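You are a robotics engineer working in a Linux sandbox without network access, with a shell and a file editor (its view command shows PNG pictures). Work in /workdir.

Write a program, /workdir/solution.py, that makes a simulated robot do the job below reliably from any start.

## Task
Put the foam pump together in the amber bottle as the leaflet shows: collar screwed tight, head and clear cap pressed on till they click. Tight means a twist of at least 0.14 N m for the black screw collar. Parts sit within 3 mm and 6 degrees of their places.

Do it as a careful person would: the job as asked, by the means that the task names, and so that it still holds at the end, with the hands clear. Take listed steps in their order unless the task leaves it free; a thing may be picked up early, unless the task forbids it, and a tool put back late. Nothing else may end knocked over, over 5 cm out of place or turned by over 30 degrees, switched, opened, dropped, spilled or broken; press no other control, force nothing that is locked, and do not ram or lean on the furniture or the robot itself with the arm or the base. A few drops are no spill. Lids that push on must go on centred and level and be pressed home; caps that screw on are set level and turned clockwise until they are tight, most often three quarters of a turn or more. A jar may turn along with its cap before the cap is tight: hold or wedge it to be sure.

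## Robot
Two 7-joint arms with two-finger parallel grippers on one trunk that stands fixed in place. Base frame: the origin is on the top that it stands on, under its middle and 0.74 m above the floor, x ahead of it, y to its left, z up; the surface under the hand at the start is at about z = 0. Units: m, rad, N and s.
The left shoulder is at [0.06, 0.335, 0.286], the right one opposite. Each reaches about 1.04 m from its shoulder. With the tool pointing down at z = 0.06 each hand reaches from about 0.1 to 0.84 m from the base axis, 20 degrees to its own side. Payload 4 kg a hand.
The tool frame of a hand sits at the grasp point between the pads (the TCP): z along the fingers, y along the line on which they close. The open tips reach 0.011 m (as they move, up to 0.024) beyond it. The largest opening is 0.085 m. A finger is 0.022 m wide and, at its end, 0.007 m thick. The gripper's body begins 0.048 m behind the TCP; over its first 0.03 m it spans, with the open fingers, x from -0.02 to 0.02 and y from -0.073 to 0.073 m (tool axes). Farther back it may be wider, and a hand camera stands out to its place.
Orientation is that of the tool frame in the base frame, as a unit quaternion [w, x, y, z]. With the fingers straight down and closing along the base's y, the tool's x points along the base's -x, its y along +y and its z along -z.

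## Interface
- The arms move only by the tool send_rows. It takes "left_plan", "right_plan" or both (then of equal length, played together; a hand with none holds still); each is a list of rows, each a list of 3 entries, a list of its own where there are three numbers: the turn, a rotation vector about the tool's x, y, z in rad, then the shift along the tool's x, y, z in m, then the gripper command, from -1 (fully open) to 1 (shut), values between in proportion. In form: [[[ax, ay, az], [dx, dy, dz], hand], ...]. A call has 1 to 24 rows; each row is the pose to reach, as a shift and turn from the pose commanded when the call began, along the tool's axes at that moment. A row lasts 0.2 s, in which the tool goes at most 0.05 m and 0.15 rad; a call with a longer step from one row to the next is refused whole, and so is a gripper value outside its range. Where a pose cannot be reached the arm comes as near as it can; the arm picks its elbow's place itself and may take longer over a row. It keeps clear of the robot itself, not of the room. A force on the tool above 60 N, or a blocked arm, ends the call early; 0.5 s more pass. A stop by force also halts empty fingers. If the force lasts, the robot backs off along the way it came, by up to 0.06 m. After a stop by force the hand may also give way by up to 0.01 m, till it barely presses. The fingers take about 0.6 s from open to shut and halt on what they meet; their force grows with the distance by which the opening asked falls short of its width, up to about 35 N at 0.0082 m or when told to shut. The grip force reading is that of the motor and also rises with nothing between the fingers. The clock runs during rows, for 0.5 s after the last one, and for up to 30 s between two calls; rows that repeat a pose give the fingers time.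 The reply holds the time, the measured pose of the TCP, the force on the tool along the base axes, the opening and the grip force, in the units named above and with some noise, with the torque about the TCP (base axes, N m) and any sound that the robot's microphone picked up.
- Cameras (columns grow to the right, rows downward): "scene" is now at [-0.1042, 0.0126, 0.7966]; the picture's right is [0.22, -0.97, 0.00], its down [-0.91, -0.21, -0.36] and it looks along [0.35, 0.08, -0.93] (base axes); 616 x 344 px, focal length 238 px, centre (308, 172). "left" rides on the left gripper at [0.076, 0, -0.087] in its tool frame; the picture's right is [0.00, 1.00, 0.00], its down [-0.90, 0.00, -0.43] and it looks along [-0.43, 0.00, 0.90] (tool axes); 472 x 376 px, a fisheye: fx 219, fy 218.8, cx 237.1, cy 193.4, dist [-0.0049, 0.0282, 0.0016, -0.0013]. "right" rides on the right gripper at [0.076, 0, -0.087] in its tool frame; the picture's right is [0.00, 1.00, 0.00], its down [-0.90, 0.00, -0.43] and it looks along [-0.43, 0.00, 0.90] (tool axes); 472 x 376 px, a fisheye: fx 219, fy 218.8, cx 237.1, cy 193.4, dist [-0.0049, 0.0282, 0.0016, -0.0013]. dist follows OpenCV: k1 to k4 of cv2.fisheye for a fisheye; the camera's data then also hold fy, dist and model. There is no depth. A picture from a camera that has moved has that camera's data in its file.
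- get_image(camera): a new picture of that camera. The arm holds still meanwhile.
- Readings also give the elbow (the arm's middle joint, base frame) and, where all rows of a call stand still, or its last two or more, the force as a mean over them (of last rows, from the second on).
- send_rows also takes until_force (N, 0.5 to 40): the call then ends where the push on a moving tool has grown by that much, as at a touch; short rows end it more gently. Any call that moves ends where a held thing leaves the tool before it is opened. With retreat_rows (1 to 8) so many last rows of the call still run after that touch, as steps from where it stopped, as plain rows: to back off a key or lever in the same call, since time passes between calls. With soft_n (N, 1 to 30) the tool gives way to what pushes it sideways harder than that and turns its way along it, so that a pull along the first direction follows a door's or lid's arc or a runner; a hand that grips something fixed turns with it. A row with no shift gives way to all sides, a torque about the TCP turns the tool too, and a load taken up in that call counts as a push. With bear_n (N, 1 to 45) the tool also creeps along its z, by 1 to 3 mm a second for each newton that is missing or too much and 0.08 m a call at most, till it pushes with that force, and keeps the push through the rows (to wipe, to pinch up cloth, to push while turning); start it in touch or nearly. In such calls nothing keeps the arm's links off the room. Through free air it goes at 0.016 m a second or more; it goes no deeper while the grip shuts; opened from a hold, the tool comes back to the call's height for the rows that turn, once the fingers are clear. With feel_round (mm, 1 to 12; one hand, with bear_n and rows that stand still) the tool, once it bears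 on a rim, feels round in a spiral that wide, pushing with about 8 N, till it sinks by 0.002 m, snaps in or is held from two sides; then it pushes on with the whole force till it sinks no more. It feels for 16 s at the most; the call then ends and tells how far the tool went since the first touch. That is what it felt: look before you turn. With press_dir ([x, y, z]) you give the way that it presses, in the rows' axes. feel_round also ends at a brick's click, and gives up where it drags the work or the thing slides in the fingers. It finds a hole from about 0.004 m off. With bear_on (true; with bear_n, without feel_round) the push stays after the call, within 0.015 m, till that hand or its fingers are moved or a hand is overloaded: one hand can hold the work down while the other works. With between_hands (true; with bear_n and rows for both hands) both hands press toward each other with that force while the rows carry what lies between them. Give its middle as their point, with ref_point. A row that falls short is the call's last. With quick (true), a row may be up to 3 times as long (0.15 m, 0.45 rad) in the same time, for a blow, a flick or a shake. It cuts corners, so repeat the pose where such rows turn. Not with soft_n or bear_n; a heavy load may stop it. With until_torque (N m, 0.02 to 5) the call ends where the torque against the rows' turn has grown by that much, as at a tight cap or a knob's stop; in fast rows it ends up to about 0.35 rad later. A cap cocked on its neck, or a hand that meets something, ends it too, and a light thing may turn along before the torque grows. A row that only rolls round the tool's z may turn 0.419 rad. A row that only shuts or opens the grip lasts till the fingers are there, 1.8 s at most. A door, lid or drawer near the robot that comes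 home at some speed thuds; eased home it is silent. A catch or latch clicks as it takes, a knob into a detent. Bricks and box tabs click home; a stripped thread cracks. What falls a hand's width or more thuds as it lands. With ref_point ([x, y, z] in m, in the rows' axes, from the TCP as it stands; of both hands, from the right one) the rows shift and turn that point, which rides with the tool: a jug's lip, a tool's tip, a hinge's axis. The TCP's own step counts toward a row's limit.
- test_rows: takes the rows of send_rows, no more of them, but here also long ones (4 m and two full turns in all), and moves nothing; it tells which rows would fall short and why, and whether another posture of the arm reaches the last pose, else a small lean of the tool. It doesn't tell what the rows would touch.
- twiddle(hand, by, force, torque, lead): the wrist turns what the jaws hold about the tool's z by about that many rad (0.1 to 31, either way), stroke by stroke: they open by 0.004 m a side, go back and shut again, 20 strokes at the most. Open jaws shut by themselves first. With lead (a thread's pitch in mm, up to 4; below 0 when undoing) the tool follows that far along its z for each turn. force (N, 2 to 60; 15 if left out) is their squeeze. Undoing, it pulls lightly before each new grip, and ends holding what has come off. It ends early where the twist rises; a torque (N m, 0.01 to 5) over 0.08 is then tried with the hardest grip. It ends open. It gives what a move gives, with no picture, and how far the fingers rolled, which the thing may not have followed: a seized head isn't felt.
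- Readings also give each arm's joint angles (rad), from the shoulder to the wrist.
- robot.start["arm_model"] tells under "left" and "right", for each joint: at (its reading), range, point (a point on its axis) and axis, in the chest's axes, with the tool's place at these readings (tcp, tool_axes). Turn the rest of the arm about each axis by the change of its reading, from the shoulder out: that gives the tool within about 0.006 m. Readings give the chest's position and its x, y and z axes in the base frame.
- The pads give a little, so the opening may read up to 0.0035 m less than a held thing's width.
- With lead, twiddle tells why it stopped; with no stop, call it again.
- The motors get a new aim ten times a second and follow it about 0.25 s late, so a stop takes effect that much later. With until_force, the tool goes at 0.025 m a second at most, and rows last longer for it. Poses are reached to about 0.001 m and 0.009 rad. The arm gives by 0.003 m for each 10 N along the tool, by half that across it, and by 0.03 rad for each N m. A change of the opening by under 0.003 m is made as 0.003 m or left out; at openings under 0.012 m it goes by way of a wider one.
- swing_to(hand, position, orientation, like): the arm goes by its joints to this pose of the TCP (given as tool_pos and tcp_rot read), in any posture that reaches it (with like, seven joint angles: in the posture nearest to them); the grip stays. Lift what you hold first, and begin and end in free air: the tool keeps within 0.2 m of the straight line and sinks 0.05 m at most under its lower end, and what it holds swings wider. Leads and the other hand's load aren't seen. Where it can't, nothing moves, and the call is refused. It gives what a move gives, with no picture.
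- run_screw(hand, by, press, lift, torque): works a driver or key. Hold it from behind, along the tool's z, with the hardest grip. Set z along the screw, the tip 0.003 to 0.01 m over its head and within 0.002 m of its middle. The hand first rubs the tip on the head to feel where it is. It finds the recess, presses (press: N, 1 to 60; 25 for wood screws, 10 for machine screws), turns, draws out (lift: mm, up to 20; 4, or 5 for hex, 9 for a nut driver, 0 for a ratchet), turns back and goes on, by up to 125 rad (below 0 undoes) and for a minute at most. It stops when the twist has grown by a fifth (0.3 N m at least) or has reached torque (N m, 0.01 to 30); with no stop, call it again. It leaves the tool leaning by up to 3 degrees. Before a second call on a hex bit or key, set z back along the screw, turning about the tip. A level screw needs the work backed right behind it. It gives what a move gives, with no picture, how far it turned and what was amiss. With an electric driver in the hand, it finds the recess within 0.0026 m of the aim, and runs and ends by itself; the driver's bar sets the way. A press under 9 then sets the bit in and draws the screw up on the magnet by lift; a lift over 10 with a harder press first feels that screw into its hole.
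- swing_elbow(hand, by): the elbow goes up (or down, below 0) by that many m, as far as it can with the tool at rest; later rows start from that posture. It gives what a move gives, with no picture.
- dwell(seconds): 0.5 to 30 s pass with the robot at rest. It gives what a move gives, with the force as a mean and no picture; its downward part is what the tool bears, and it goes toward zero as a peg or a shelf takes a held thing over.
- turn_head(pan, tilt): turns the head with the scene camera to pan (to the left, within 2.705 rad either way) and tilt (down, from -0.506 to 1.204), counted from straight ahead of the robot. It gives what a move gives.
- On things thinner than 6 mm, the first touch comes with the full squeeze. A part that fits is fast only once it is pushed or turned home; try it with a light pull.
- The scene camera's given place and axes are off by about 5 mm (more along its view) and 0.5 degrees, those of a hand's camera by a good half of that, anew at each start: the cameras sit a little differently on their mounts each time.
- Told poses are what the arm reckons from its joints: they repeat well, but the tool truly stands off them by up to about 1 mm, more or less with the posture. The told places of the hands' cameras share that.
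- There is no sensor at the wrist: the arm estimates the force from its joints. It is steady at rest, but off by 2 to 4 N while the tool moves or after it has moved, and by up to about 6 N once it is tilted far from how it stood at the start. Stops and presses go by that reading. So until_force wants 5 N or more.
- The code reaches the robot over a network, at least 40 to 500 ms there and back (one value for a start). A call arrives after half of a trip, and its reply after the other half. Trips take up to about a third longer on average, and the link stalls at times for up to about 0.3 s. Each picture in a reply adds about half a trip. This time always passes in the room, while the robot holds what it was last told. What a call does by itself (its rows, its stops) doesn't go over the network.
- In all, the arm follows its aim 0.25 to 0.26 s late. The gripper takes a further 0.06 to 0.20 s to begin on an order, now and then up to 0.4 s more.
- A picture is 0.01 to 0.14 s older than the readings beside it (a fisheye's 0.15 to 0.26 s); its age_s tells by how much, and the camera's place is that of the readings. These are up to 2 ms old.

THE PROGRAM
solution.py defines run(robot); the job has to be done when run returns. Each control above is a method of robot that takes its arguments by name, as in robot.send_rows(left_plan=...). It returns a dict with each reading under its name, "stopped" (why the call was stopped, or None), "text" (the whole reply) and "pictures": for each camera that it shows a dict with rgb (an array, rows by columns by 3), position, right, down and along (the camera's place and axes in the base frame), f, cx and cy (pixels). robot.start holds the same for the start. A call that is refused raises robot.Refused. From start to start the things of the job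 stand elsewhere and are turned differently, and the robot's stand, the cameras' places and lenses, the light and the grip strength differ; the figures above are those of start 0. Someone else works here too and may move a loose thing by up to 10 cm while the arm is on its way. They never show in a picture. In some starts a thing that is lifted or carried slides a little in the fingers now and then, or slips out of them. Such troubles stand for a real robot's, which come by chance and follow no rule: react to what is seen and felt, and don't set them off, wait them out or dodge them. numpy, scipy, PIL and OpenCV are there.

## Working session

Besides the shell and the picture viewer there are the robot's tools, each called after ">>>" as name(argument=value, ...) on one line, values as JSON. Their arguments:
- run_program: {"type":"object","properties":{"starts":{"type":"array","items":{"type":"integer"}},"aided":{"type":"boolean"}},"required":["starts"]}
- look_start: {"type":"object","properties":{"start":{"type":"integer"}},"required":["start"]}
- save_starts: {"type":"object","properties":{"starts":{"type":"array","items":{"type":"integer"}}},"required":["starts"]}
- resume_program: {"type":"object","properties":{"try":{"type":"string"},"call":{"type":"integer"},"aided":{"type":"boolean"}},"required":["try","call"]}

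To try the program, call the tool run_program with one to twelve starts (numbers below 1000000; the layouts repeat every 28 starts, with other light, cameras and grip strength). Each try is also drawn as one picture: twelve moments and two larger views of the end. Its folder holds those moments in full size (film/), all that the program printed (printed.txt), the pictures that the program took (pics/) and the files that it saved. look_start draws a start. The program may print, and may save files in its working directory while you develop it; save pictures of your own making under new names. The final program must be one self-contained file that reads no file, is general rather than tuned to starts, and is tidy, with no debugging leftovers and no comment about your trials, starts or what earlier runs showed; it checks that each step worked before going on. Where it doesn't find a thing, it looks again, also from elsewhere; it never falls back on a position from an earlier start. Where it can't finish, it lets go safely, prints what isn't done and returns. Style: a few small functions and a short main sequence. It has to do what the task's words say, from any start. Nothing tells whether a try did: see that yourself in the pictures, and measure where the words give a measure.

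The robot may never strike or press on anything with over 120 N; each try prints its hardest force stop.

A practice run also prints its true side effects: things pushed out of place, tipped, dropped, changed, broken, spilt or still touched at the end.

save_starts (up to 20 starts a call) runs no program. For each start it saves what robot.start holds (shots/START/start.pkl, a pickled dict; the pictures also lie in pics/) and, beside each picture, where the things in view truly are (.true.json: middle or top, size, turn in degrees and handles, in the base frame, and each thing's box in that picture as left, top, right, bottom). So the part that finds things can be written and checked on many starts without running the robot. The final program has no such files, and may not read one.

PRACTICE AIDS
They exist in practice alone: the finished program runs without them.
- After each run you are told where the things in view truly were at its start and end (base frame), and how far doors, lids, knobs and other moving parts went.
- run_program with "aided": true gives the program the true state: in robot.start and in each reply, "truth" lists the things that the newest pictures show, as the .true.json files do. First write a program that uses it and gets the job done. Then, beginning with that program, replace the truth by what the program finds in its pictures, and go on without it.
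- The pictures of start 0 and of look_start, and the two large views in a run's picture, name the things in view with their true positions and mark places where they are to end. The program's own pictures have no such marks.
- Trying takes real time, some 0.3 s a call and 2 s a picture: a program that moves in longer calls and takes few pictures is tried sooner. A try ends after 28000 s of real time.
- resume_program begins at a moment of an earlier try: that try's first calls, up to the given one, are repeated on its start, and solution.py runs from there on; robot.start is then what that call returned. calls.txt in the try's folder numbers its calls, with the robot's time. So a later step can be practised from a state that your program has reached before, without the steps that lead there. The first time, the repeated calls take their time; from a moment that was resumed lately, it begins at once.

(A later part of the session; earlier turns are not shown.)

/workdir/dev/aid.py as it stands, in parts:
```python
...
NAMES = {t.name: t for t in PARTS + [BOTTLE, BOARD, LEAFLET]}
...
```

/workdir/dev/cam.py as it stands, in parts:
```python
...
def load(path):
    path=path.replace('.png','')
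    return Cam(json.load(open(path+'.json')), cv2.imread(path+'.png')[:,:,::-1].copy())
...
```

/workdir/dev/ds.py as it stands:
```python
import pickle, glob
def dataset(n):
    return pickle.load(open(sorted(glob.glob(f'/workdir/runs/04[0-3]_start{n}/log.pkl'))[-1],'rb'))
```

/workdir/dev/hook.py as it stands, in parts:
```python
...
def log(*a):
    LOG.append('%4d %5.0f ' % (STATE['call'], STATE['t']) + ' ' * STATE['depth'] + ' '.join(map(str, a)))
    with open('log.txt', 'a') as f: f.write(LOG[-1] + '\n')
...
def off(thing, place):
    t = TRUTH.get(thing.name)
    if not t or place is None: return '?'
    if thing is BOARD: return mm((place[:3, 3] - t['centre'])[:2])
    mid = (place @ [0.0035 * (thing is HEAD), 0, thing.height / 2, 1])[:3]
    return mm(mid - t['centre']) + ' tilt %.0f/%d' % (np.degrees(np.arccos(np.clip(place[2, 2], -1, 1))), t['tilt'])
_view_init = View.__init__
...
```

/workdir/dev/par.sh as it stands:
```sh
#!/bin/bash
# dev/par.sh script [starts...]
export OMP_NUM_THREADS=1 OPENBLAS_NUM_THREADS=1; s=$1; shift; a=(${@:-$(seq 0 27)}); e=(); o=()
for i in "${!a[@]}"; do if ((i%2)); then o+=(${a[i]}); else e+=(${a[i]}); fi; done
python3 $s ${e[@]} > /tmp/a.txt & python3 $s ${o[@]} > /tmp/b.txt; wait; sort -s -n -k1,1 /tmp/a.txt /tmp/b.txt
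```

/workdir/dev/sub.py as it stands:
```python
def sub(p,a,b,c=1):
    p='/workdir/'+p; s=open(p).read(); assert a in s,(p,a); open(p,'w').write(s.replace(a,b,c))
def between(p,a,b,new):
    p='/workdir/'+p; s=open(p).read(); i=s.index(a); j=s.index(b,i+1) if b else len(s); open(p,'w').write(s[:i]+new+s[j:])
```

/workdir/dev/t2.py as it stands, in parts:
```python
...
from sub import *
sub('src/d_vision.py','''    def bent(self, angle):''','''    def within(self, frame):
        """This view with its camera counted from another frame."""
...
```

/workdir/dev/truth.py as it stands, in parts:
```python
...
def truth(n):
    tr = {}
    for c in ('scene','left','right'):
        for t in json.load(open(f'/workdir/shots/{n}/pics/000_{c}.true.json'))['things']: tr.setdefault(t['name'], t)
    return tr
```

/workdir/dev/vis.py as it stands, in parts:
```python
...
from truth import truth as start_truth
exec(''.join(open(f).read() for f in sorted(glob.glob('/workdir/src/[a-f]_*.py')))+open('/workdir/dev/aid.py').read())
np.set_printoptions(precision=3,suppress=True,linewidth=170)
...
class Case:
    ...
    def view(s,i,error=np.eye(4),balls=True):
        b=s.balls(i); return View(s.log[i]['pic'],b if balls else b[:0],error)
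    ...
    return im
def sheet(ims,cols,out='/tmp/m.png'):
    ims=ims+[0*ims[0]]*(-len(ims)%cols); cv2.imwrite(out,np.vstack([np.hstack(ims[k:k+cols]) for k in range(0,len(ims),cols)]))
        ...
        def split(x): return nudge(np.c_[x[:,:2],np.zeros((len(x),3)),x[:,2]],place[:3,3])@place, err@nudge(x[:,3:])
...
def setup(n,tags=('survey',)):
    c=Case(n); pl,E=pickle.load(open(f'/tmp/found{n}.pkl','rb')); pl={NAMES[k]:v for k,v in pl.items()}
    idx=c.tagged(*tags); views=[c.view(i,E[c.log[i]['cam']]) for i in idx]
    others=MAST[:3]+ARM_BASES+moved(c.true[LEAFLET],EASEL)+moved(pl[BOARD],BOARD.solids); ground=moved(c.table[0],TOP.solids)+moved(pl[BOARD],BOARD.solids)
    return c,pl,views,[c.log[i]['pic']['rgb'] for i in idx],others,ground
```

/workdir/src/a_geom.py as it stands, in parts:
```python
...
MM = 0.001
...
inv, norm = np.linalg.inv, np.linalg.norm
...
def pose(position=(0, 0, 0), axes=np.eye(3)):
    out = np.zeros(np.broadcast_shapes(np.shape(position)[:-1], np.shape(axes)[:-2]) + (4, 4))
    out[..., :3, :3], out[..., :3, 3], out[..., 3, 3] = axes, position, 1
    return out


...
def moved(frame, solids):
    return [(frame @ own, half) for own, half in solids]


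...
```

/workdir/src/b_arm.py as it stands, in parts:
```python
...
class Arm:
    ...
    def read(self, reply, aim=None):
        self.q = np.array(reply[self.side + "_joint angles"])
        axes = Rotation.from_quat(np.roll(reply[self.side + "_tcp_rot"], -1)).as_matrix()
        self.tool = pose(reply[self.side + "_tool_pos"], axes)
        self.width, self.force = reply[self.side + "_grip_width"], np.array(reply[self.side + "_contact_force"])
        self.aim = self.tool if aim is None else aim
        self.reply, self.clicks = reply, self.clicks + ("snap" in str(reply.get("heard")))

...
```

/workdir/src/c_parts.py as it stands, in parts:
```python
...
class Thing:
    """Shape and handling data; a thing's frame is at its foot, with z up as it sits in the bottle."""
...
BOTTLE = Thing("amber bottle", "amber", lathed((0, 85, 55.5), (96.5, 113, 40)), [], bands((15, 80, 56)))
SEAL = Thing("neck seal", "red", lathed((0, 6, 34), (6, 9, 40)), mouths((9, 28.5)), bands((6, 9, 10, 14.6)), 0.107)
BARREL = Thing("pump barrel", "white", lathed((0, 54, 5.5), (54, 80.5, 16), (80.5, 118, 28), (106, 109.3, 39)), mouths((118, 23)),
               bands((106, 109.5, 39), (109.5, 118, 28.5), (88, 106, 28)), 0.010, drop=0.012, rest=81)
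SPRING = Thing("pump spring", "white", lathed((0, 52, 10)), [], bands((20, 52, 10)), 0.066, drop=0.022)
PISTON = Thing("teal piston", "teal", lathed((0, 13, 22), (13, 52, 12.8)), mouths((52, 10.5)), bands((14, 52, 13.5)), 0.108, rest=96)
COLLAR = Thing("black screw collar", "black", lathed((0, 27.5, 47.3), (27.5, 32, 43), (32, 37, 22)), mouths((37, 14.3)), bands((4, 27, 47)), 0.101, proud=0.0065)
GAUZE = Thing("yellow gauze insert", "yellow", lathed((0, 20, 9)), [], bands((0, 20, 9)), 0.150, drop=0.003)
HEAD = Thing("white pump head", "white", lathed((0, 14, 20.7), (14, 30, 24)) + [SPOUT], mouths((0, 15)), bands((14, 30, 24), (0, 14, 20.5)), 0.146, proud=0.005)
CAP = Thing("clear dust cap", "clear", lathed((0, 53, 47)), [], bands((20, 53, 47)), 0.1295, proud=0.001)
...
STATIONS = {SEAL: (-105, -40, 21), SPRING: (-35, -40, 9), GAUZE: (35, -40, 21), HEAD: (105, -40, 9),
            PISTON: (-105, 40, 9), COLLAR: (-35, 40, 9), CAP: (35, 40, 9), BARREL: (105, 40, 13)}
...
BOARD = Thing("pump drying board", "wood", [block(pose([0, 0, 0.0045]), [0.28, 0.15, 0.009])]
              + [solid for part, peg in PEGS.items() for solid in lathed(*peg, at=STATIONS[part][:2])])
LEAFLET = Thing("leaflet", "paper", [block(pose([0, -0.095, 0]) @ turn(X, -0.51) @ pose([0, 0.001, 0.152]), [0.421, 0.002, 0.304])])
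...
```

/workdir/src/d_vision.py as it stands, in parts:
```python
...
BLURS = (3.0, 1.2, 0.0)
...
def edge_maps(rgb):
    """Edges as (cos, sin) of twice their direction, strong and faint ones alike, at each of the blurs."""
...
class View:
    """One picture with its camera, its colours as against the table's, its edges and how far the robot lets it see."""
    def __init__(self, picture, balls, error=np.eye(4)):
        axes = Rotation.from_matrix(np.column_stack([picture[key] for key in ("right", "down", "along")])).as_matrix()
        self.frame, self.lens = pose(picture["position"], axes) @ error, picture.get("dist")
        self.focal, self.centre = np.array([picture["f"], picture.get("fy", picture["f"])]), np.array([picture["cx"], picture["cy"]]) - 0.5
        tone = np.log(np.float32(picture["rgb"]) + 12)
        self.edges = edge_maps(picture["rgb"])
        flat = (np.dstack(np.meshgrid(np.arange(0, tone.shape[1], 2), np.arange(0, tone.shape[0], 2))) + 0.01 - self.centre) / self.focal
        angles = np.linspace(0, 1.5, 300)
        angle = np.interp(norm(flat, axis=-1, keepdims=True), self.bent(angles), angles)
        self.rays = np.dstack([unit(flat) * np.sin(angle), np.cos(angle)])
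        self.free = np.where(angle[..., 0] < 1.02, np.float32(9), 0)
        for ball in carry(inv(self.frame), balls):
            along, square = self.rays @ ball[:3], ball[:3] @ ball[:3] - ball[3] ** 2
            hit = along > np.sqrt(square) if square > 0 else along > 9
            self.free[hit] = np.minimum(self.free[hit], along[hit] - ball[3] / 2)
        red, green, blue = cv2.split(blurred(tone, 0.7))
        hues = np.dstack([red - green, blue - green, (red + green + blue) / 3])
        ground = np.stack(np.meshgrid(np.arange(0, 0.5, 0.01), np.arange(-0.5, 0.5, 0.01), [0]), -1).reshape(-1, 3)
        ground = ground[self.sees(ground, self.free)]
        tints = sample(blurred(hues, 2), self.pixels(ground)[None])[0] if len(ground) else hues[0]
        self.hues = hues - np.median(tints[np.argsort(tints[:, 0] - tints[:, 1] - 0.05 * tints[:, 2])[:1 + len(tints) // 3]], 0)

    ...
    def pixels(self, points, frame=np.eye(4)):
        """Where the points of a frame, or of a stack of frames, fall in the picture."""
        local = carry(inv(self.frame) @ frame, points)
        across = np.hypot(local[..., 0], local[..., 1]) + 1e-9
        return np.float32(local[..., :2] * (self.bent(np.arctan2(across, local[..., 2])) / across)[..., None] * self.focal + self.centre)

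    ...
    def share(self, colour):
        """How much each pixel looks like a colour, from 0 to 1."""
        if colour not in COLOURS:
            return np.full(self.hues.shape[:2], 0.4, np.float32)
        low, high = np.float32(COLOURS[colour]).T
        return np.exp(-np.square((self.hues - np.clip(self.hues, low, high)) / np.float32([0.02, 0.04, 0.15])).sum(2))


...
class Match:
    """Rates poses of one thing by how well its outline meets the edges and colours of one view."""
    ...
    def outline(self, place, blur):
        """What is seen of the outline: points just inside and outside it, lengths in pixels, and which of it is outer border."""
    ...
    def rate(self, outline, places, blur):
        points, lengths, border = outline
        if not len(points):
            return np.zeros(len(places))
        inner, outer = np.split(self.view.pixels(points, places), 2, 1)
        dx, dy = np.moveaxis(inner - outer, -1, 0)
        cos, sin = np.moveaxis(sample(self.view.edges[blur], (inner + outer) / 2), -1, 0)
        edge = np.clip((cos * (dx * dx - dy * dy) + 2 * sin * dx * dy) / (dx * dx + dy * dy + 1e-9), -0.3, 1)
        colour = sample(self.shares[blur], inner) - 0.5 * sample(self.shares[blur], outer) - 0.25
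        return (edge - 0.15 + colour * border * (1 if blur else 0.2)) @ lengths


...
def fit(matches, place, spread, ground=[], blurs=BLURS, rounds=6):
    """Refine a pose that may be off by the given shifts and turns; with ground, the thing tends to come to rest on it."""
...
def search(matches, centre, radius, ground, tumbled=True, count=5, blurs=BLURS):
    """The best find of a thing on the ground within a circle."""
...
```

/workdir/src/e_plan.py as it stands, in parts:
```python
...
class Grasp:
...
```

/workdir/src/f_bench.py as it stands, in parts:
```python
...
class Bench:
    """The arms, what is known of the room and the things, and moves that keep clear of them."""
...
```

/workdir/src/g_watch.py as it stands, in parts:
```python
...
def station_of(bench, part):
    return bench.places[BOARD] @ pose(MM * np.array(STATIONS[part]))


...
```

```bash
cd /workdir && head -70 runs/045_start24/log.txt | cut -c1-200
```

```text
   6     6 scan_room  -> None q0.74/2034 q0.70/3132 q0.28/1492 q0.20/366 [10.7 -1.7 -0.5] tilt 0/0 [10.4 0.9] cpu 12.4
   6     6 survey  
  21    57  spot_board  -> None q0.29/7829 q0.29/7829 [-0.1 0.4] yaw -90.2 cpu 1.8
  21    57  spot bottle -> True q0.28/1148 [0.1 -0.6 -0.5] tilt 0/0 cpu 0.7
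  21    57  spot seal -> True q0.43/1023 [0.0 0.5 -0.5] tilt 0/0 cpu 3.8
  21    57  spot gauze -> True q0.23/132 [-0.2 0.5 -15.4] tilt 180/0 cpu 0.9
  21    57  spot collar -> True q0.24/2455 [-0.1 -0.0 -0.5] tilt 0/0 cpu 5.6
  21    57  spot piston -> True q0.37/840 [0.2 0.2 0.0] tilt 0/0 cpu 2.0
  21    57  spot barrel -> True q0.19/1654 [-0.1 -0.2 0.0] tilt 0/0 cpu 4.4
  21    57  spot head -> True q0.12/567 [0.9 1.5 -2.6] tilt 90/90 cpu 6.2
  21    57  spot cap -> True q0.22/1040 [0.2 -0.4 -0.5] tilt 0/0 cpu 2.1
  21    57  spot spring -> True q0.06/258 [-40.6 -121.9 -30.0] tilt 90/0 cpu 1.7
  21    57 add seal 
  21    57  locate seal 
  25    96   spot_board  -> None q0.42/1984 [0.1 0.0] yaw -90.2 cpu 0.2
  25    96   spot seal -> True q0.46/558 [-0.3 0.3 -2.0] tilt 3/0 cpu 3.0
  25    96  recover  
  25    96   locate bottle 
  29   109    spot_board  -> None q0.39/1131 [-1.0 0.0] yaw -90.0 cpu 0.2
  29   109    spot bottle -> True q0.33/1016 [-0.3 -0.5 -0.5] tilt 0/0 cpu 0.5
  29   109  locate seal 
  34   126   spot_board  -> None q0.40/1735 [-0.4 0.6] yaw -90.1 cpu 0.2
  34   126   spot seal -> True q0.47/525 [-0.3 0.8 0.8] tilt 4/0 cpu 2.6
  34   126  pick seal right g3.0 tilt  -0 vert  4 h 16 op 5
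  35   130     grip right [20.0] -> [20.0] F [ 0.6 -0.9  3.8]
  37   132   confirm seal -> None q0.48/174 [0.8 1.2 0.8] tilt 4/0 cpu 0.0
  39   136     move right touch 6.0 True at [114.2 28.8 53.7] short [-0.4 -0.5 -0.0] F [ 1.7 -1.1  4.4] w [20.0]
  40   137     grip right [6.0] -> [6.0] F [ 1.4 -1.2  4.6]
  41   138     grip right [20.0] -> [20.0] F [ 1.5 -1.1  4.2]
  42   140   TROUBLE the fingers did not get hold of it
  42   140  recover  
  42   140   locate bottle 
  46   153    spot_board  -> None q0.38/1061 [-1.1 0.6] yaw -90.0 cpu 0.2
  46   153    spot bottle -> True q0.27/1017 [-0.4 -0.2 -0.5] tilt 0/0 cpu 0.5
  46   153  locate seal 
  50   162   spot_board  -> None q0.43/1860 [-0.0 0.1] yaw -90.3 cpu 0.2
  50   162   spot seal -> True q0.46/518 [0.3 0.2 -0.5] tilt 0/0 cpu 2.5
  50   162  recover  
  50   162   locate bottle 
  55   174    spot_board  -> None q0.32/796 [-1.7 1.3] yaw -90.1 cpu 0.1
  55   174    spot bottle -> True q0.22/1010 [0.7 0.1 -0.5] tilt 0/0 cpu 0.4
  55   174  locate seal 
  60   184   spot_board  -> None q0.38/1898 [-0.3 0.5] yaw -90.2 cpu 0.2
  60   184   spot seal -> True q0.51/583 [-0.2 0.6 -0.4] tilt 3/0 cpu 2.6
  60   184  pick seal right g3.0 tilt  -0 vert  3 h 16 op 5
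  61   188     grip right [20.0] -> [20.0] F [-1.   0.4  2.6]
  63   190   confirm seal -> None q0.57/125 [-0.1 0.2 -0.4] tilt 3/0 cpu 0.0
  65   194     move right touch 6.0 True at [112.2 28.5 52.1] short [-0.3 0.1 -0.4] F [ 1.1 -1.5  2.2] w [20.0]
  66   195     grip right [6.0] -> [6.0] F [ 0.5 -1.5  5.5]
  67   196     grip right [20.0] -> [20.0] F [-0.1 -0.4  2.1]
  68   197   TROUBLE the fingers did not get hold of it
  68   197  recover  
  68   197   locate bottle 
  73   215    spot_board  -> None q0.43/845 [-1.5 0.7] yaw -90.0 cpu 0.1
  73   215    spot bottle -> True q0.28/1015 [-0.2 -0.3 -0.5] tilt 0/0 cpu 0.4
  73   215  locate seal 
  77   225   spot_board  -> None q0.46/1721 [-0.3 -0.2] yaw -90.2 cpu 0.2
  77   225   spot seal -> True q0.50/570 [-0.0 0.6 0.2] tilt 3/0 cpu 2.9
  77   225  pick seal right g3.0 tilt  -0 vert  3 h 16 op 5
  78   230     grip right [20.0] -> [20.0] F [ 0.3 -2.7  3.9]
  81   235   confirm seal -> None q0.52/206 [-0.1 0.9 0.2] tilt 3/0 cpu 0.1
  83   239     move right touch 6.0 True at [115.6 28.5 53.3] short [-0.1 -0.0 0.2] F [ 0.7 -1.8  3. ] w [20.0]
  84   240     grip right [6.0] -> [6.0] F [ 1.1 -0.9  4.9]
  85   241     grip right [20.0] -> [20.0] F [ 1.6 -1.6  3.3]
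  86   242   TROUBLE the fingers did not get hold of it
  86   242  recover  
  86   242   locate bottle 
  90   248    spot_board  -> None q0.37/931 [-0.0 0.8] yaw -90.0 cpu 0.1
  90   248    spot bottle -> True q0.33/1015 [0.6 0.5 -0.5] tilt 0/0 cpu 0.5
  90   248  locate seal 
```

```bash
cd /workdir && grep -l -i "seal" dev/exp*.py; grep -n "0.0145\|0.0272" dev/exp*.py | cut -c1-220; for d in runs/01[5-9]_* runs/02[0-5]_*; do echo $d; grep -m3 -n "w 0.01[01]\|w 0.009" $d/printed.txt | cut -c1-200; done; sed -n 70,200p runs/045_start24/log.txt | grep -i "grip\|move\|pick" | cut -c1-160
```

```text
dev/exp1.py
dev/exp2.py
dev/exp3.py
dev/exp4.py
dev/exp7.py
dev/exp9.py
dev/exp3.py:15:    for tip, w in [(0.0272, 0.009), (0.0272, 0.006), (0.0272, 0.0)]:
dev/exp3.py:19:        p = np.array([c[0], c[1] + 0.0145, tip + tip_reach(0.01)])
dev/exp4.py:12:    z = pick(C('neck seal') + off, 0.010, 0.0272, R, openw=0.02, sq=0.004)
runs/015_start24
runs/016_start24
27:   closed seal [0.114, 0.015, 0.026] 0 -83.0 rel -1.5 w 0.0096 gf 42.8 tcp [0.1143 0.03   0.0513] Fz 3.9
28:   up 3 seal [0.114, 0.014, 0.028] 0 -83.0 rel -2.1 w 0.0096 gf 43.0 tcp [0.114  0.0297 0.0539] Fz 3.6
29:   up 10 seal [0.115, 0.015, 0.036] 1 -83.0 rel -1.6 w 0.0096 gf 42.9 tcp [0.1144 0.0299 0.0614] Fz 0.3
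runs/017_start24
runs/018_start24
9:right move [0.1266 0.0137 0.0517] -> [0.1265 0.0137 0.0515] F [-1.1  1.   3.8] T [-0.19 -0.13  0.02] w 0.0096 q [ 0.672  0.866 -1.072  2.136  1.084  0.855  2.19 ] t 23.0 None []
10:right move [0.2134 0.1644 0.1517] -> [0.2139 0.1651 0.1519] F [-0.3 -0.4  2.7] T [-0.01  0.02 -0.02] w 0.0096 q [ 0.689  0.969 -1.199  1.454  0.908  1.337  2.681] t 29.8 None []
12:right move [0.2136 0.1647 0.1357] -> [0.2138 0.1651 0.1376] F [1.6 0.7 4.8] T [0.03 0.21 0.12] w 0.0096 q [ 0.691  0.984 -1.185  1.475  0.925  1.307  2.667] t 31.3 None []
runs/019_start24
runs/020_start24
runs/021_start24
runs/022_start24
runs/023_start24
runs/024_start24
runs/025_start24
5:right move [ 0.1123 -0.1213  0.0585] -> [ 0.1123 -0.1213  0.0588] F [-1.6 -1.7  3.7] T [ 0.4  -0.14  0.11] w 0.0092 q [ 0.548  1.002 -1.309  2.314  1.002  1.124  2.056] t 310.9 None []
6:right move [ 0.1123 -0.1213  0.0885] -> [ 0.1124 -0.1214  0.0891] F [ 0.6 -2.   2.5] T [ 0.4   0.08 -0.08] w 0.0092 q [ 0.501  0.944 -1.395  2.288  0.902  1.178  2.115] t 312.2 None []
8:right move [ 0.1123 -0.1213  0.2185] -> [ 0.1125 -0.1214  0.2192] F [-0.4 -0.9  2.9] T [ 0.3  -0.03  0.09] w 0.0092 q [ 0.3    0.757 -1.731  2.082  0.583  1.48   2.316] t 313.6 None []
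  94   258  pick seal right g3.0 tilt  -0 vert  3 h 16 op 5
  95   262     grip right [20.0] -> [20.0] F [ 0.2 -0.2  1.8]
  99   269     move right touch 6.0 True at [115.9 29.0 52.5] short [0.1 0.6 -0.3] F [ 0.5 -2.6  2.8] w [20.0]
 100   270     grip right [6.0] -> [6.4] F [ 0.6 -1.1  4.7]
 101   271     grip right [20.0] -> [19.6] F [ 1.1 -1.7  3.2]
```

```bash
cd /workdir && cat dev/exp3.py; cat runs/016_start24/printed.txt | cut -c1-160 | head -60; sed -n 1,14p runs/018_start24/printed.txt | cut -c1-220; grep -n "def pick" -A16 dev/*0.py | cut -c1-200
```

```text
def G(w): return 1 - 2 * w / 0.085
def run(robot):
    L = Arm(robot, 'left'); A = Arm(robot, 'right')
    def seal(tag=''):
        rep = robot.get_image(camera='right')
        t = [t for t in rep['truth'] if t['name'] == 'neck seal'][0]
        print('  ', tag, 'seal', t['centre'], t['tilt'], t['yaw'], 'rel %.1f' % (1000 * (t['centre'][2] - A.p[2] + 0.0238)), 'w', A.w, 'gf', A.rep['right_grasp_force'], 'tcp', A.p, 'Fz', A.F[2])
        return np.array(t['centre'])
    def fine(p, R=None):
        A.move(p, R, hold=1, verbose=False, step=0.02)
        e = np.array(p) - A.p; e[2] = 0
        A.move(A.cp + e, hold=1, verbose=False); A.cp = A.cp - e
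    R0 = down(np.pi)
    for tip, w in [(0.0272, 0.009), (0.0272, 0.006), (0.0272, 0.0)]:
        print('TEST', tip, w)
        A.move(grip=G(0.02), hold=2, verbose=False)
        c = seal()
        p = np.array([c[0], c[1] + 0.0145, tip + tip_reach(0.01)])
        fine(p + [0, 0, 0.008], R0); seal('above')
        A.move(p, step=0.004, hold=1, verbose=False); seal('down')
        A.move(grip=G(w), hold=3, verbose=False); seal('closed')
        for k in (3, 10):
            A.move(p + [0, 0, k / 1000], step=0.002, verbose=False); s = seal('up %d' % k)
        if s[2] > 0.03:
            robot.dwell(seconds=5); seal('dwell')
            A.move(p + [0, 0, 0.15], verbose=False); seal('fast up')
            A.move(p + [0, 0, 0.02], verbose=False); s = seal('fast down')
            if s[2] > 0.035: A.move(A.cp + [0, 0, 0.027 - s[2]], step=0.004, verbose=False)
        A.move(grip=G(0.02), hold=3, verbose=False); s = seal('open')
        A.move(p + [0, 0, 0.02], verbose=False)
        if abs(s[2] - 0.026) > 0.001: return
TEST 0.0272 0.009
    seal [0.112, 0.015, 0.026] 0 -90.0 rel -9.1 w 0.02 gf 0.0 tcp [0.1119 0.0153 0.0589] Fz 2.2
   above seal [0.112, 0.015, 0.026] 0 -90.0 rel -9.2 w 0.02 gf 0.1 tcp [0.1126 0.0298 0.059 ] Fz 4.2
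   down seal [0.112, 0.015, 0.026] 0 -90.0 rel -1.7 w 0.02 gf 0.1 tcp [0.1124 0.0298 0.0515] Fz 3.5
   closed seal [0.113, 0.015, 0.026] 0 -89.0 rel -1.8 w 0.01 gf 5.9 tcp [0.1125 0.0298 0.0516] Fz 3.8
   up 3 seal [0.112, 0.014, 0.028] 0 -89.0 rel -2.3 w 0.01 gf 5.5 tcp [0.1124 0.0296 0.0541] Fz 2.4
   up 10 seal [0.113, 0.015, 0.036] 0 -89.0 rel -1.6 w 0.01 gf 5.6 tcp [0.1124 0.0297 0.0614] Fz 2.6
   dwell seal [0.112, 0.015, 0.036] 0 -89.0 rel -1.6 w 0.01 gf 5.6 tcp [0.1124 0.0297 0.0614] Fz 2.6
   fast up seal [0.112, 0.015, 0.176] 0 -89.0 rel -1.6 w 0.01 gf 5.4 tcp [0.1125 0.0299 0.2014] Fz 1.5
   fast down seal [0.112, 0.015, 0.046] 0 -89.0 rel -1.5 w 0.01 gf 5.4 tcp [0.1121 0.0303 0.0713] Fz 2.4
   open seal [0.113, 0.015, 0.026] 0 -89.0 rel -2.4 w 0.0196 gf 0.1 tcp [0.1125 0.0297 0.0522] Fz 2.5
TEST 0.0272 0.006
    seal [0.113, 0.015, 0.026] 0 -89.0 rel -21.2 w 0.0196 gf 0.1 tcp [0.1123 0.0299 0.071 ] Fz 2.4
   above seal [0.113, 0.015, 0.026] 0 -89.0 rel -9.7 w 0.0196 gf 0.1 tcp [0.1138 0.0294 0.0595] Fz 2.7
   down seal [0.113, 0.015, 0.026] 0 -89.0 rel -1.0 w 0.0196 gf 0.1 tcp [0.1136 0.0294 0.0508] Fz 3.6
   closed seal [0.114, 0.014, 0.026] 0 -87.0 rel -1.1 w 0.01 gf 26.9 tcp [0.1135 0.0294 0.0509] Fz 3.6
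   up 3 seal [0.114, 0.014, 0.029] 0 -86.0 rel -1.9 w 0.01 gf 26.9 tcp [0.1136 0.0293 0.0547] Fz 3.3
   up 10 seal [0.114, 0.015, 0.036] 0 -87.0 rel -1.9 w 0.01 gf 27.0 tcp [0.1139 0.03   0.0617] Fz 2.7
   dwell seal [0.114, 0.015, 0.036] 0 -86.0 rel -1.9 w 0.01 gf 27.0 tcp [0.1139 0.03   0.0617] Fz 2.7
   fast up seal [0.113, 0.014, 0.176] 0 -86.0 rel -1.6 w 0.01 gf 26.6 tcp [0.1133 0.0287 0.2014] Fz 2.2
   fast down seal [0.113, 0.014, 0.046] 0 -87.0 rel -1.8 w 0.01 gf 26.6 tcp [0.113  0.0294 0.0716] Fz 3.4
   open seal [0.114, 0.015, 0.026] 0 -85.0 rel -2.0 w 0.02 gf 0.1 tcp [0.1135 0.0294 0.0518] Fz 4.2
TEST 0.0272 0.0
    seal [0.114, 0.015, 0.026] 0 -85.0 rel -21.2 w 0.02 gf 0.1 tcp [0.1136 0.0298 0.071 ] Fz 3.8
   above seal [0.114, 0.015, 0.026] 0 -85.0 rel -9.3 w 0.02 gf 0.0 tcp [0.1147 0.0299 0.0591] Fz 4.6
   down seal [0.114, 0.015, 0.026] 0 -85.0 rel -1.3 w 0.02 gf 0.0 tcp [0.1144 0.03   0.0511] Fz 2.8
   closed seal [0.114, 0.015, 0.026] 0 -83.0 rel -1.5 w 0.0096 gf 42.8 tcp [0.1143 0.03   0.0513] Fz 3.9
   up 3 seal [0.114, 0.014, 0.028] 0 -83.0 rel -2.1 w 0.0096 gf 43.0 tcp [0.114  0.0297 0.0539] Fz 3.6
   up 10 seal [0.115, 0.015, 0.036] 1 -83.0 rel -1.6 w 0.0096 gf 42.9 tcp [0.1144 0.0299 0.0614] Fz 0.3
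   dwell seal [0.115, 0.015, 0.035] 1 -83.0 rel -2.6 w 0.0096 gf 42.9 tcp [0.1144 0.0299 0.0614] Fz 0.3
   fast up seal [0.114, 0.014, 0.175] 1 -83.0 rel -2.8 w 0.0092 gf 42.4 tcp [0.1142 0.0297 0.2016] Fz 3.3
   fast down seal [0.114, 0.015, 0.046] 1 -83.0 rel -1.7 w 0.0092 gf 42.5 tcp [0.1144 0.03   0.0715] Fz 4.7
   open seal [0.114, 0.015, 0.026] 0 -81.0 rel -2.4 w 0.02 gf 0.2 tcp [0.1145 0.0301 0.0522] Fz 2.4
swing left [0.36   0.4142 0.3492] -> [0.3598 0.4146 0.3498] dq 0.04 [-0.091  0.026 -0.232  1.787  0.428  1.442  1.662] 3.5 None
swing left [0.2304 0.3514 0.1329] -> [0.2298 0.3513 0.1325] dq 0.01 [-0.653  0.641 -0.407  2.065  0.023  1.222  2.222] 5.8 None
swing left [0.2077 0.2152 0.175 ] -> [0.2079 0.2151 0.1747] dq 0.04 [-1.232  1.265 -0.602  2.34  -0.368  0.988  2.747] 8.2 None
left move [0.2077 0.2152 0.075 ] -> [0.2077 0.2152 0.0743] F [0.  0.  1.2] T [ 0.2  -0.15 -0.08] w 0.0852 q [-1.257  1.562 -0.543  2.18  -0.161  0.904  2.693] t 10.2 None []
left move [0.199 0.166 0.07 ] -> [0.1993 0.1657 0.0703] F [-0.4  0.   0.7] T [ 0.08 -0.13 -0.19] w 0.0852 q [-1.225  1.679 -0.593  2.265 -0.127  0.696  2.648] t 11.4 None []
swing right [ 0.16 -0.    0.25] -> [0.1598 0.     0.2501] dq 0.01 [ 0.279  0.628 -1.559  1.859  0.648  1.332  2.618] 13.8 None
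right move [0.1268 0.0139 0.0817] -> [0.1264 0.0135 0.0819] F [ 1.3 -2.7  2. ] T [0.44 0.16 0.06] w 0.02 q [ 0.625  0.817 -1.15   2.112  0.991  0.916  2.26 ] t 20.3 None []
right move [0.1266 0.0137 0.0517] -> [0.1263 0.0137 0.0512] F [-1.4  1.3  2.9] T [-0.16 -0.16  0.01] w 0.02 q [ 0.674  0.866 -1.072  2.136  1.084  0.855  2.189] t 21.5 None []
right move [0.1266 0.0137 0.0517] -> [0.1265 0.0137 0.0515] F [-1.1  1.   3.8] T [-0.19 -0.13  0.02] w 0.0096 q [ 0.672  0.866 -1.072  2.136  1.084  0.855  2.19 ] t 23.0 None []
right move [0.2134 0.1644 0.1517] -> [0.2139 0.1651 0.1519] F [-0.3 -0.4  2.7] T [-0.01  0.02 -0.02] w 0.0096 q [ 0.689  0.969 -1.199  1.454  0.908  1.337  2.681] t 29.8 None []
seal held [('amber bottle', [0.199, 0.166, 0.057], -102.0, 0), ('neck seal', [0.199, 0.166, 0.126], -89.0, 1)]
right move [0.2136 0.1647 0.1357] -> [0.2138 0.1651 0.1376] F [1.6 0.7 4.8] T [0.03 0.21 0.12] w 0.0096 q [ 0.691  0.984 -1.185  1.475  0.925  1.307  2.667] t 31.3 None []
   TEXT: t: 31.3 | right joints allow a turn about the tool's z of: [6.283, -0.524] {'stopped': None, 't': 31.3, "right joints allow a turn about the tool's z of": [6.283, -0.524]}
down [('amber bottle', [0.199, 0.166, 0.057], -102.0, 0), ('neck seal', [0.199, 0.166, 0.112], -89.0, 0)]
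dev/aid0.py:18:def pick(c, w, ztip, R, openw=None, sq=0.002):
dev/aid0.py-19-    A.move(grip=G(openw or w + 0.016), hold=2, verbose=False)
dev/aid0.py-20-    A.move([A.cp[0], A.cp[1], 0.28], verbose=False)
dev/aid0.py-21-    A.move([c[0], c[1], 0.28], R, verbose=False)
dev/aid0.py-22-    z = ztip + tip_reach(w)
dev/aid0.py-23-    fine([c[0], c[1], z + 0.03])
dev/aid0.py-24-    A.move([c[0], c[1], z], step=0.02, hold=1)
dev/aid0.py-25-    A.move(grip=G(max(0, w - sq)), hold=3); A.pic()
dev/aid0.py-26-    A.move([c[0], c[1], z + 0.02], step=0.01, verbose=False)
dev/aid0.py-27-    A.move([c[0], c[1], 0.29], verbose=False); A.pic()
dev/aid0.py-28-    return z
dev/aid0.py-29-def tell(tag, cam='left'):
dev/aid0.py-30-    rep = RB.get_image(camera=cam)
dev/aid0.py-31-    print(tag, [(t['name'], t['centre'], t['yaw'], t['tilt']) for t in rep['truth'] if np.hypot(*(np.array(t['centre'][:2]) - b[:2])) < 0.04])
dev/aid0.py-32-def said(rep):
dev/aid0.py-33-    print('   TEXT:', ' | '.join(l for l in rep['text'].split('\n') if not l.startswith(('left_', 'right_', 'chest', 'head'))), {k: v for k, v in rep.items() if not k.startswith(('left_
dev/aid0.py-34-def put(name, zs, zend, w, R, off=np.zeros(3)):
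```

```bash
cd /workdir && cat > dev/rep.py <<'EOF'
"""Replay of records: load(run) -> list of records; args(rec) rebuilds bench and views with the current sources."""
import sys, pickle, time, glob, os
exec(''.join(open(f).read() for f in sorted(glob.glob('/workdir/src/[a-z]_*.py'))) + open('/workdir/dev/aid.py').read())
np.set_printoptions(precision=3, suppress=True, linewidth=170)
SHORT = {t.name: k for k, t in dict(seal=SEAL, barrel=BARREL, spring=SPRING, piston=PISTON, collar=COLLAR, gauze=GAUZE, head=HEAD, cap=CAP, bottle=BOTTLE, board=BOARD, leaflet=LEAFLET).items()}
class R: pass
def mm(v): return '[' + ' '.join('%.1f' % (1000 * x) for x in np.ravel(v)) + ']'
class Run:
    def __init__(s, name):
        s.dir = name if os.path.isdir(name) else glob.glob(f'/workdir/runs/{name}')[0]; s.name = os.path.basename(s.dir)
        d = pickle.load(open(s.dir + '/records.pkl', 'rb')); s.records, s.pics, s.start = d['records'], d['pics'], d['start']
    def pic(s, i): return dict(s.pics[i], rgb=cv2.imdecode(s.pics[i]['rgb'], 1))
    def bench(s, snap):
        r = R(); r.start = s.start; b = Bench(r)
        for k, v in snap.items():
            if k not in ('places', 'built', 'parking', 'arms'): setattr(b, k, v)
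        b.places = {NAMES[k]: v for k, v in snap['places'].items()}; b.built = [NAMES[k] for k in snap['built']]
        b.parking = {a: snap['parking'][a.side] for a in b.arms if a.side in snap['parking']}
        for a, d in zip(b.arms, snap['arms']):
            d = dict(d); a.chain.low, a.chain.high = d.pop('low'), d.pop('high'); vars(a).update(d)
            a.part = NAMES.get(a.part); a.grasp = a.grasp and Grasp(**a.grasp)
        return b
    def args(s, rec):
        box = []
        def un(a):
            k = a[0]
            if k == 'view':
                p = un(a[1]); v = View(p, *a[2:]); v.rgb = p['rgb']; return v
            if k == 'pic': return s.pic(a[1])
            if k == 'thing': return NAMES[a[1]]
            if k == 'arm': return box[0].arms[a[1] == 'right']
            if k == 'bench': box.append(s.bench(a[1])); return box[0]
            if k == 'grasp': return Grasp(**a[1])
            if k == 'list': return [un(x) for x in a[1]]
            return a[1]
        return [un(a) for a in rec['args']]
    def of(s, fn, thing=None):
        return [r for r in s.records if r['fn'] == fn and (thing is None or subject(r) is thing)]
    def at(s, call, fn=None): return next(r for r in s.records if r['call'] == call and fn in (None, r['fn']))
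def subject(rec):
    for a in rec['args']:
        if a[0] == 'thing': return NAMES[a[1]]
    return next((NAMES[a['part']] for a in rec['args'][0][1]['arms'] if a['part']), None)
def off(thing, place, truth):
    t = truth.get(thing.name)
    if not t or place is None: return '?'
    mid = (place @ [0.0035 * (thing is HEAD), 0, thing.height / 2, 1])[:3]
    return mm(mid - t['centre']) + ' tilt %.0f/%d' % (np.degrees(np.arccos(np.clip(place[2, 2], -1, 1))), t['tilt'])
def overlay(view, items, centre=None, half=50, scale=3, rgb=None):
    rgb = view.rgb if rgb is None else rgb
    if centre is None: x0, y0, w, h = 0, 0, rgb.shape[1], rgb.shape[0]
    else: u = view.pixels(np.array([centre]))[0]; x0, y0, w, h = int(u[0]) - half, int(u[1]) - half, 2 * half, 2 * half
    im = cv2.warpAffine(np.ascontiguousarray(rgb[:, :, ::-1]), np.array([[scale, 0, -x0 * scale], [0, scale, -y0 * scale]], float), (int(w * scale), int(h * scale)), flags=cv2.INTER_CUBIC)
    im = (255 * (im / 255.) ** .8).astype(np.uint8)
    for k, (thing, place) in enumerate(items):
        pts = Match(thing, view, []).outline(place, 0.)[0]
        if not len(pts): continue
        a, b = np.split(view.pixels(pts, place), 2)
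        for u in ((a + b) / 2 - [x0, y0]) * scale: cv2.circle(im, (int(u[0] * 16), int(u[1] * 16)), 10, [(0, 255, 0), (255, 0, 255), (0, 255, 255)][k % 3], -1, cv2.LINE_AA, 4)
    return im
def sheet(ims, cols, out='/tmp/m.png'):
    ims = ims + [0 * ims[0]] * (-len(ims) % cols); cv2.imwrite(out, np.vstack([np.hstack(ims[k:k + cols]) for k in range(0, len(ims), cols)]))
def label(im, s): cv2.putText(im, s, (3, 13), 0, 0.45, (0, 255, 255), 1); return im
EOF
cat > dev/t.py <<'EOF'
from rep import *
ims=[]
for n in ('045_start24','045_start19'):
    r=Run(n)
    for th in (SPRING,):
        b,_,views,c,rad=r.args(r.of('spot',th)[0])
        P=station_of(b,th)
        ims+=[overlay(v,[],P[:3,3]+.03*Z,35,3) for v in views]
sheet(ims,6)
EOF
cd dev && python3 t.py
```

```text
(no output)
```

View /tmp/m.png

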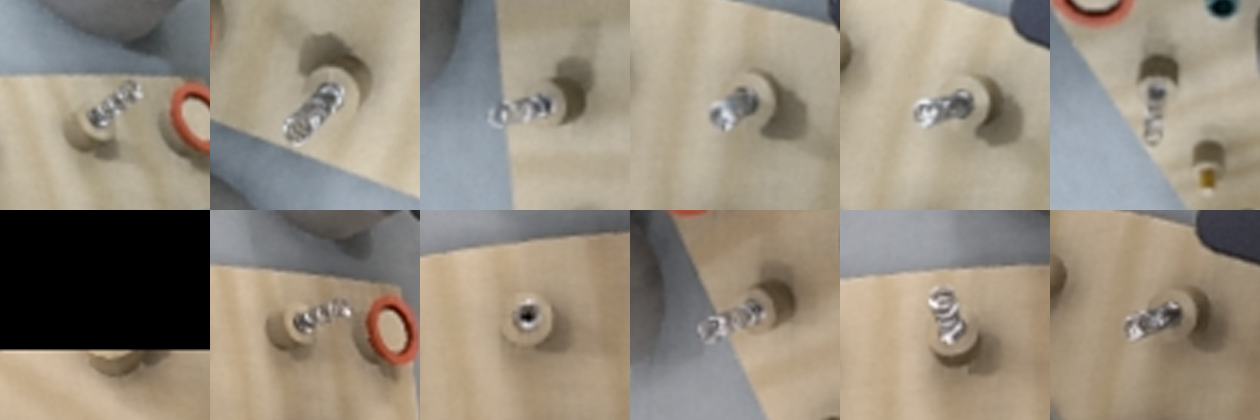

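```bash
cd /workdir && cat > dev/t.py <<'EOF'
from rep import *
from ds import dataset
ims=[];ms=[]
def glitter(rgb):
    tone=np.log(np.float32(rgb)+12).mean(2)
    return np.sqrt(np.maximum(cv2.cornerMinEigenVal(tone,5),0))
def add(rgb,u):
    x,y=int(u[0]),int(u[1]); g=glitter(rgb)
    M=np.array([[3,0,-(x-35)*3],[0,3,-(y-35)*3]],float)
    ims.append(cv2.warpAffine(np.ascontiguousarray(rgb[:,:,::-1]),M,(210,210),flags=cv2.INTER_CUBIC))
    gg=cv2.warpAffine(g,M,(210,210)); ms.append(label(cv2.cvtColor(np.uint8(np.clip(gg*3000,0,255)),cv2.COLOR_GRAY2BGR),'%.3f %.3f'%(g[y-2:y+3,x-2:x+3].mean(),np.median(g))))
for n in (3,7,12,16):
    d=dataset(n)
    e=[e for e in d['log'] if e['tag']==SPRING.name][0]
    t=[t for ee in d['log'] for t in ee['truth'] if t['name']==SPRING.name][0]
    v=View(e['pic'],np.zeros((0,4))); add(e['pic']['rgb'],v.pixels(np.array([t['centre']])+.012*Z)[0])
d=dataset(19)
for i,e in enumerate(d['log']):
    t=[t for t in e['truth'] if t['name']==SPRING.name]
    if i>=20 and t and e['cam']!='scene' and len(ims)<12:
        print(i,e['tag'],t[0]['centre'],t[0]['tilt']); v=View(e['pic'],np.zeros((0,4))); add(e['pic']['rgb'],v.pixels(np.array([t[0]['centre']]))[0])
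ims+=[0*ims[0]]*(12-len(ims)); ms+=[0*ms[0]]*(12-len(ms))
sheet(ims[:6]+ms[:6]+ims[6:]+ms[6:],6)
EOF
cd dev && python3 t.py
```

```text
20 clear dust cap [0.143, -0.142, 0.014] 90
21 pump spring [0.144, -0.141, 0.014] 90
22 pump spring [0.144, -0.141, 0.014] 90
```

View /tmp/m.png

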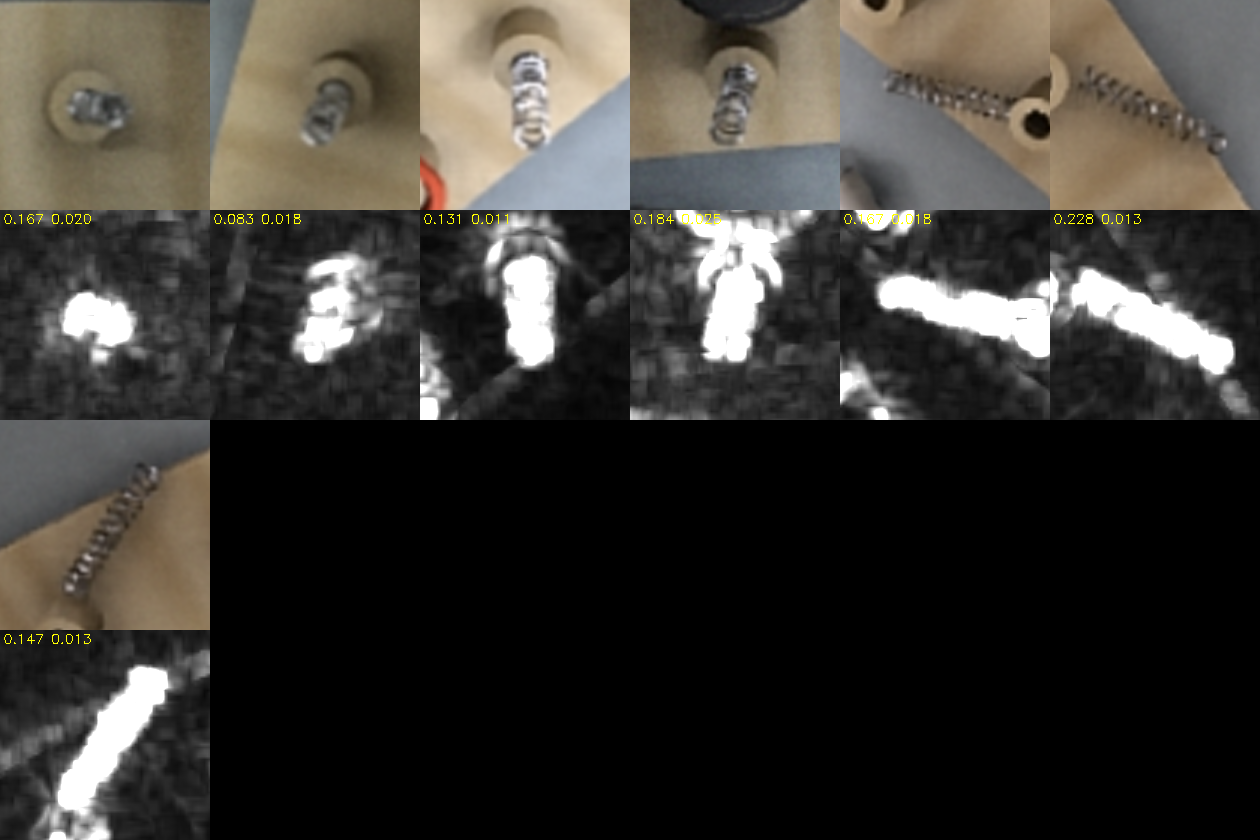

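```bash
cd /workdir && python3 - <<'EOF'
import sys; sys.path.insert(0,'dev')
from sub import *
sub('src/c_parts.py','Thing("pump spring", "white"','Thing("pump spring", "glitter"')
sub('src/d_vision.py','''        self.edges = edge_maps(picture["rgb"])
''','''        self.edges, self.glitter = edge_maps(picture["rgb"]), np.clip(cv2.cornerMinEigenVal(tone.mean(2), 5) / 0.015, 0, 1)
''')
sub('src/d_vision.py','''            return np.full(self.hues.shape[:2], 0.4, np.float32)''','''            return self.glitter if colour == "glitter" else np.full_like(self.glitter, 0.4)''')
sub('src/d_vision.py','''        return (edge - 0.15 + colour * border * (1 if blur else 0.2)) @ lengths''','''        return (colour * border if self.thing is SPRING else edge - 0.15 + colour * border * (1 if blur else 0.2)) @ lengths''')
EOF
cat > dev/t.py <<'EOF'
from vis import *
for n in map(int,sys.argv[1:]):
  for th in (SPRING,GAUZE,SEAL):
    out=[]
    for tags in (('survey',),(SPRING.name,)):
        c,pl,views,rgbs,others,ground=setup(n,tags)
        if not views: continue
        oth=others+[s for k,p in pl.items() if k not in (th,BOARD,SPRING) and k in NAMES.values() and k is not LEAFLET for s in moved(p,k.solids)]
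        st=pl[BOARD]@pose(MM*np.array(STATIONS[th]))
        ms=[Match(th,v,oth,moved(pl[BOARD],BOARD.solids)) for v in views]
        h=fit(ms,st,[.0005,.0005,0,0,0,0],blurs=BLURS[1:],rounds=2)
        e=fit(ms,pl[BOARD]@pose(MM*np.array(STATIONS[GAUZE if th is SPRING else SPRING])*[1,1,0]+MM*STATIONS[th][2]*Z),[.0005,.0005,0,0,0,0],blurs=BLURS[1:],rounds=2)
        f=search(ms,st[:3,3],.13,ground,count=3)
        out.append('home %.2f/%4d other %5.2f search %.2f/%4d d%3.0f'%(h.quality,h.length,e.quality,f.quality,f.length,1000*norm((f.place-st)@[0,0,th.height/2,1])))
    print(n,th.name[:6],' | '.join(out))
EOF
ls /tmp/found*.pkl | wc -l; cd dev && ./par.sh t.py 0 2 3 4 7 9 12 13 16 18 20 22 25 26
```

```text
28
0 pump s home 0.24/ 311 other  0.04 search 0.24/ 289 d  4 | home 0.37/ 136 other  0.03 search 0.35/ 128 d  4
0 yellow home 0.04/ 189 other -0.05 search 0.13/ 129 d 14 | home 0.13/  84 other  0.03 search 0.23/  20 d 16
0 neck s home 0.36/1176 other -0.09 search 0.33/1174 d  1 | home 0.56/ 566 other -0.06 search 0.56/ 566 d  2
2 pump s home 0.36/ 310 other  0.08 search 0.34/ 289 d  4 | home 0.34/ 144 other -0.02 search 0.33/ 133 d  4
2 yellow home 0.08/ 154 other -0.05 search 0.11/  10 d 32 | home 0.08/  91 other -0.05 search 0.05/   1 d 25
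2 neck s home 0.41/1115 other -0.07 search 0.39/1112 d  3 | home 0.42/ 528 other -0.05 search 0.48/ 520 d  3
3 pump s home 0.32/ 306 other  0.05 search 0.31/ 281 d  4 | home 0.22/ 139 other  0.07 search 0.32/ 130 d  4
3 yellow home 0.04/ 176 other -0.07 search 0.00/   0 d 17 | home 0.16/  81 other -0.01 search 0.06/   2 d 17
3 neck s home 0.37/1159 other -0.09 search 0.35/1146 d  3 | home 0.52/ 555 other -0.07 search 0.52/ 555 d  2
4 pump s home 0.22/ 300 other  0.03 search 0.23/ 281 d  4 | home 0.30/ 115 other -0.01 search 0.31/ 109 d  4
4 yellow home 0.02/ 150 other -0.07 search 0.03/ 193 d 23 | home 0.09/  82 other  0.05 search 0.05/ 110 d 23
4 neck s home 0.50/1025 other -0.05 search 0.46/1022 d  3 | home 0.58/ 529 other  0.01 search 0.56/ 527 d  3
7 pump s home 0.09/ 313 other  0.07 search 0.04/ 356 d 25 | home 0.25/ 139 other  0.02 search 0.23/ 128 d  4
7 yellow home 0.09/ 189 other -0.05 search 0.33/ 114 d 15 | home 0.12/  87 other  0.01 search 0.20/  58 d 16
7 neck s home 0.41/1140 other -0.11 search 0.37/1144 d  3 | home 0.52/ 518 other -0.07 search 0.53/ 553 d  2
9 pump s home 0.15/ 244 other  0.02 search 0.15/ 226 d  4 | home 0.14/ 144 other  0.06 search 0.15/ 135 d  4
9 yellow home 0.04/ 149 other -0.01 search 0.08/ 174 d 28 | home 0.08/  84 other -0.02 search 0.18/  61 d 13
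9 neck s home 0.41/ 959 other -0.07 search 0.39/ 954 d  2 | home 0.52/ 517 other -0.08 search 0.49/ 520 d  2
12 pump s home 0.29/ 317 other -0.02 search 0.29/ 293 d  4 | home 0.26/ 167 other -0.07 search 0.27/ 155 d  4
12 yellow home 0.00/ 184 other -0.09 search 0.00/   0 d 20 | home 0.03/  99 other -0.06 search 0.24/  65 d 15
12 neck s home 0.34/1091 other -0.09 search 0.35/1082 d  3 | home 0.36/ 531 other  0.02 search 0.36/ 530 d  2
13 pump s home 0.40/ 305 other  0.05 search 0.37/ 284 d  5 | home 0.37/ 123 other  0.09 search 0.37/ 116 d  4
13 yellow home 0.10/ 191 other -0.03 search 0.00/   0 d 19 | home 0.13/  82 other  0.02 search 0.00/   0 d 16
13 neck s home 0.46/1167 other -0.03 search 0.45/1177 d  2 | home 0.52/ 564 other -0.09 search 0.53/ 558 d  2
16 pump s home 0.35/ 265 other  0.05 search 0.35/ 248 d  4 | home 0.32/ 141 other  0.03 search 0.32/ 128 d  5
16 yellow home 0.05/ 150 other -0.09 search 0.00/   0 d 17 | home 0.13/  87 other -0.06 search 0.00/   0 d 17
16 neck s home 0.37/1013 other -0.11 search 0.34/1014 d  3 | home 0.47/ 510 other -0.07 search 0.46/ 515 d  1
18 pump s home 0.31/ 302 other  0.01 search 0.33/ 278 d  4 | home 0.26/ 115 other  0.03 search 0.30/ 109 d  4
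18 yellow home 0.06/ 184 other -0.07 search 0.00/   0 d 16 | home 0.14/  80 other  0.02 search 0.23/  56 d 14
18 neck s home 0.43/1147 other -0.08 search 0.40/1138 d  2 | home 0.54/ 543 other -0.05 search 0.51/ 540 d  3
20 pump s home 0.24/ 291 other  0.08 search 0.22/ 269 d  4 | home 0.20/ 134 other  0.06 search 0.16/ 107 d134
20 yellow home -0.02/ 147 other -0.05 search 0.07/  19 d 30 | home 0.08/  80 other -0.07 search 0.19/  62 d  9
20 neck s home 0.37/1139 other -0.08 search 0.34/1142 d  2 | home 0.40/ 540 other -0.09 search 0.43/ 555 d  1
22 pump s home 0.37/ 274 other  0.10 search 0.35/ 253 d  4 | home 0.32/ 144 other  0.03 search 0.31/ 134 d  4
22 yellow home 0.16/ 176 other -0.02 search -0.02/ 275 d 25 | home 0.16/  87 other -0.02 search 0.16/  58 d 15
22 neck s home 0.47/1188 other -0.05 search 0.45/1184 d  2 | home 0.51/ 553 other -0.06 search 0.51/ 549 d  1
25 pump s home 0.35/ 296 other  0.06 search 0.36/ 275 d  4 | home 0.30/ 129 other  0.03 search 0.34/ 121 d  4
25 yellow home 0.11/ 154 other -0.09 search 0.02/   2 d 17 | home 0.16/  84 other  0.02 search 0.21/  55 d 14
25 neck s home 0.45/1035 other -0.09 search 0.41/1027 d  3 | home 0.54/ 551 other -0.09 search 0.53/ 549 d  2
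26 pump s home 0.35/ 310 other  0.04 search 0.36/ 287 d  4 | home 0.33/ 134 other  0.03 search 0.30/ 126 d  4
26 yellow home 0.04/ 188 other -0.10 search 0.15/ 103 d 16 | home 0.10/  84 other -0.07 search 0.22/  55 d 13
26 neck s home 0.44/1153 other -0.08 search 0.42/1146 d  2 | home 0.50/ 578 other -0.11 search 0.52/ 575 d  1
```

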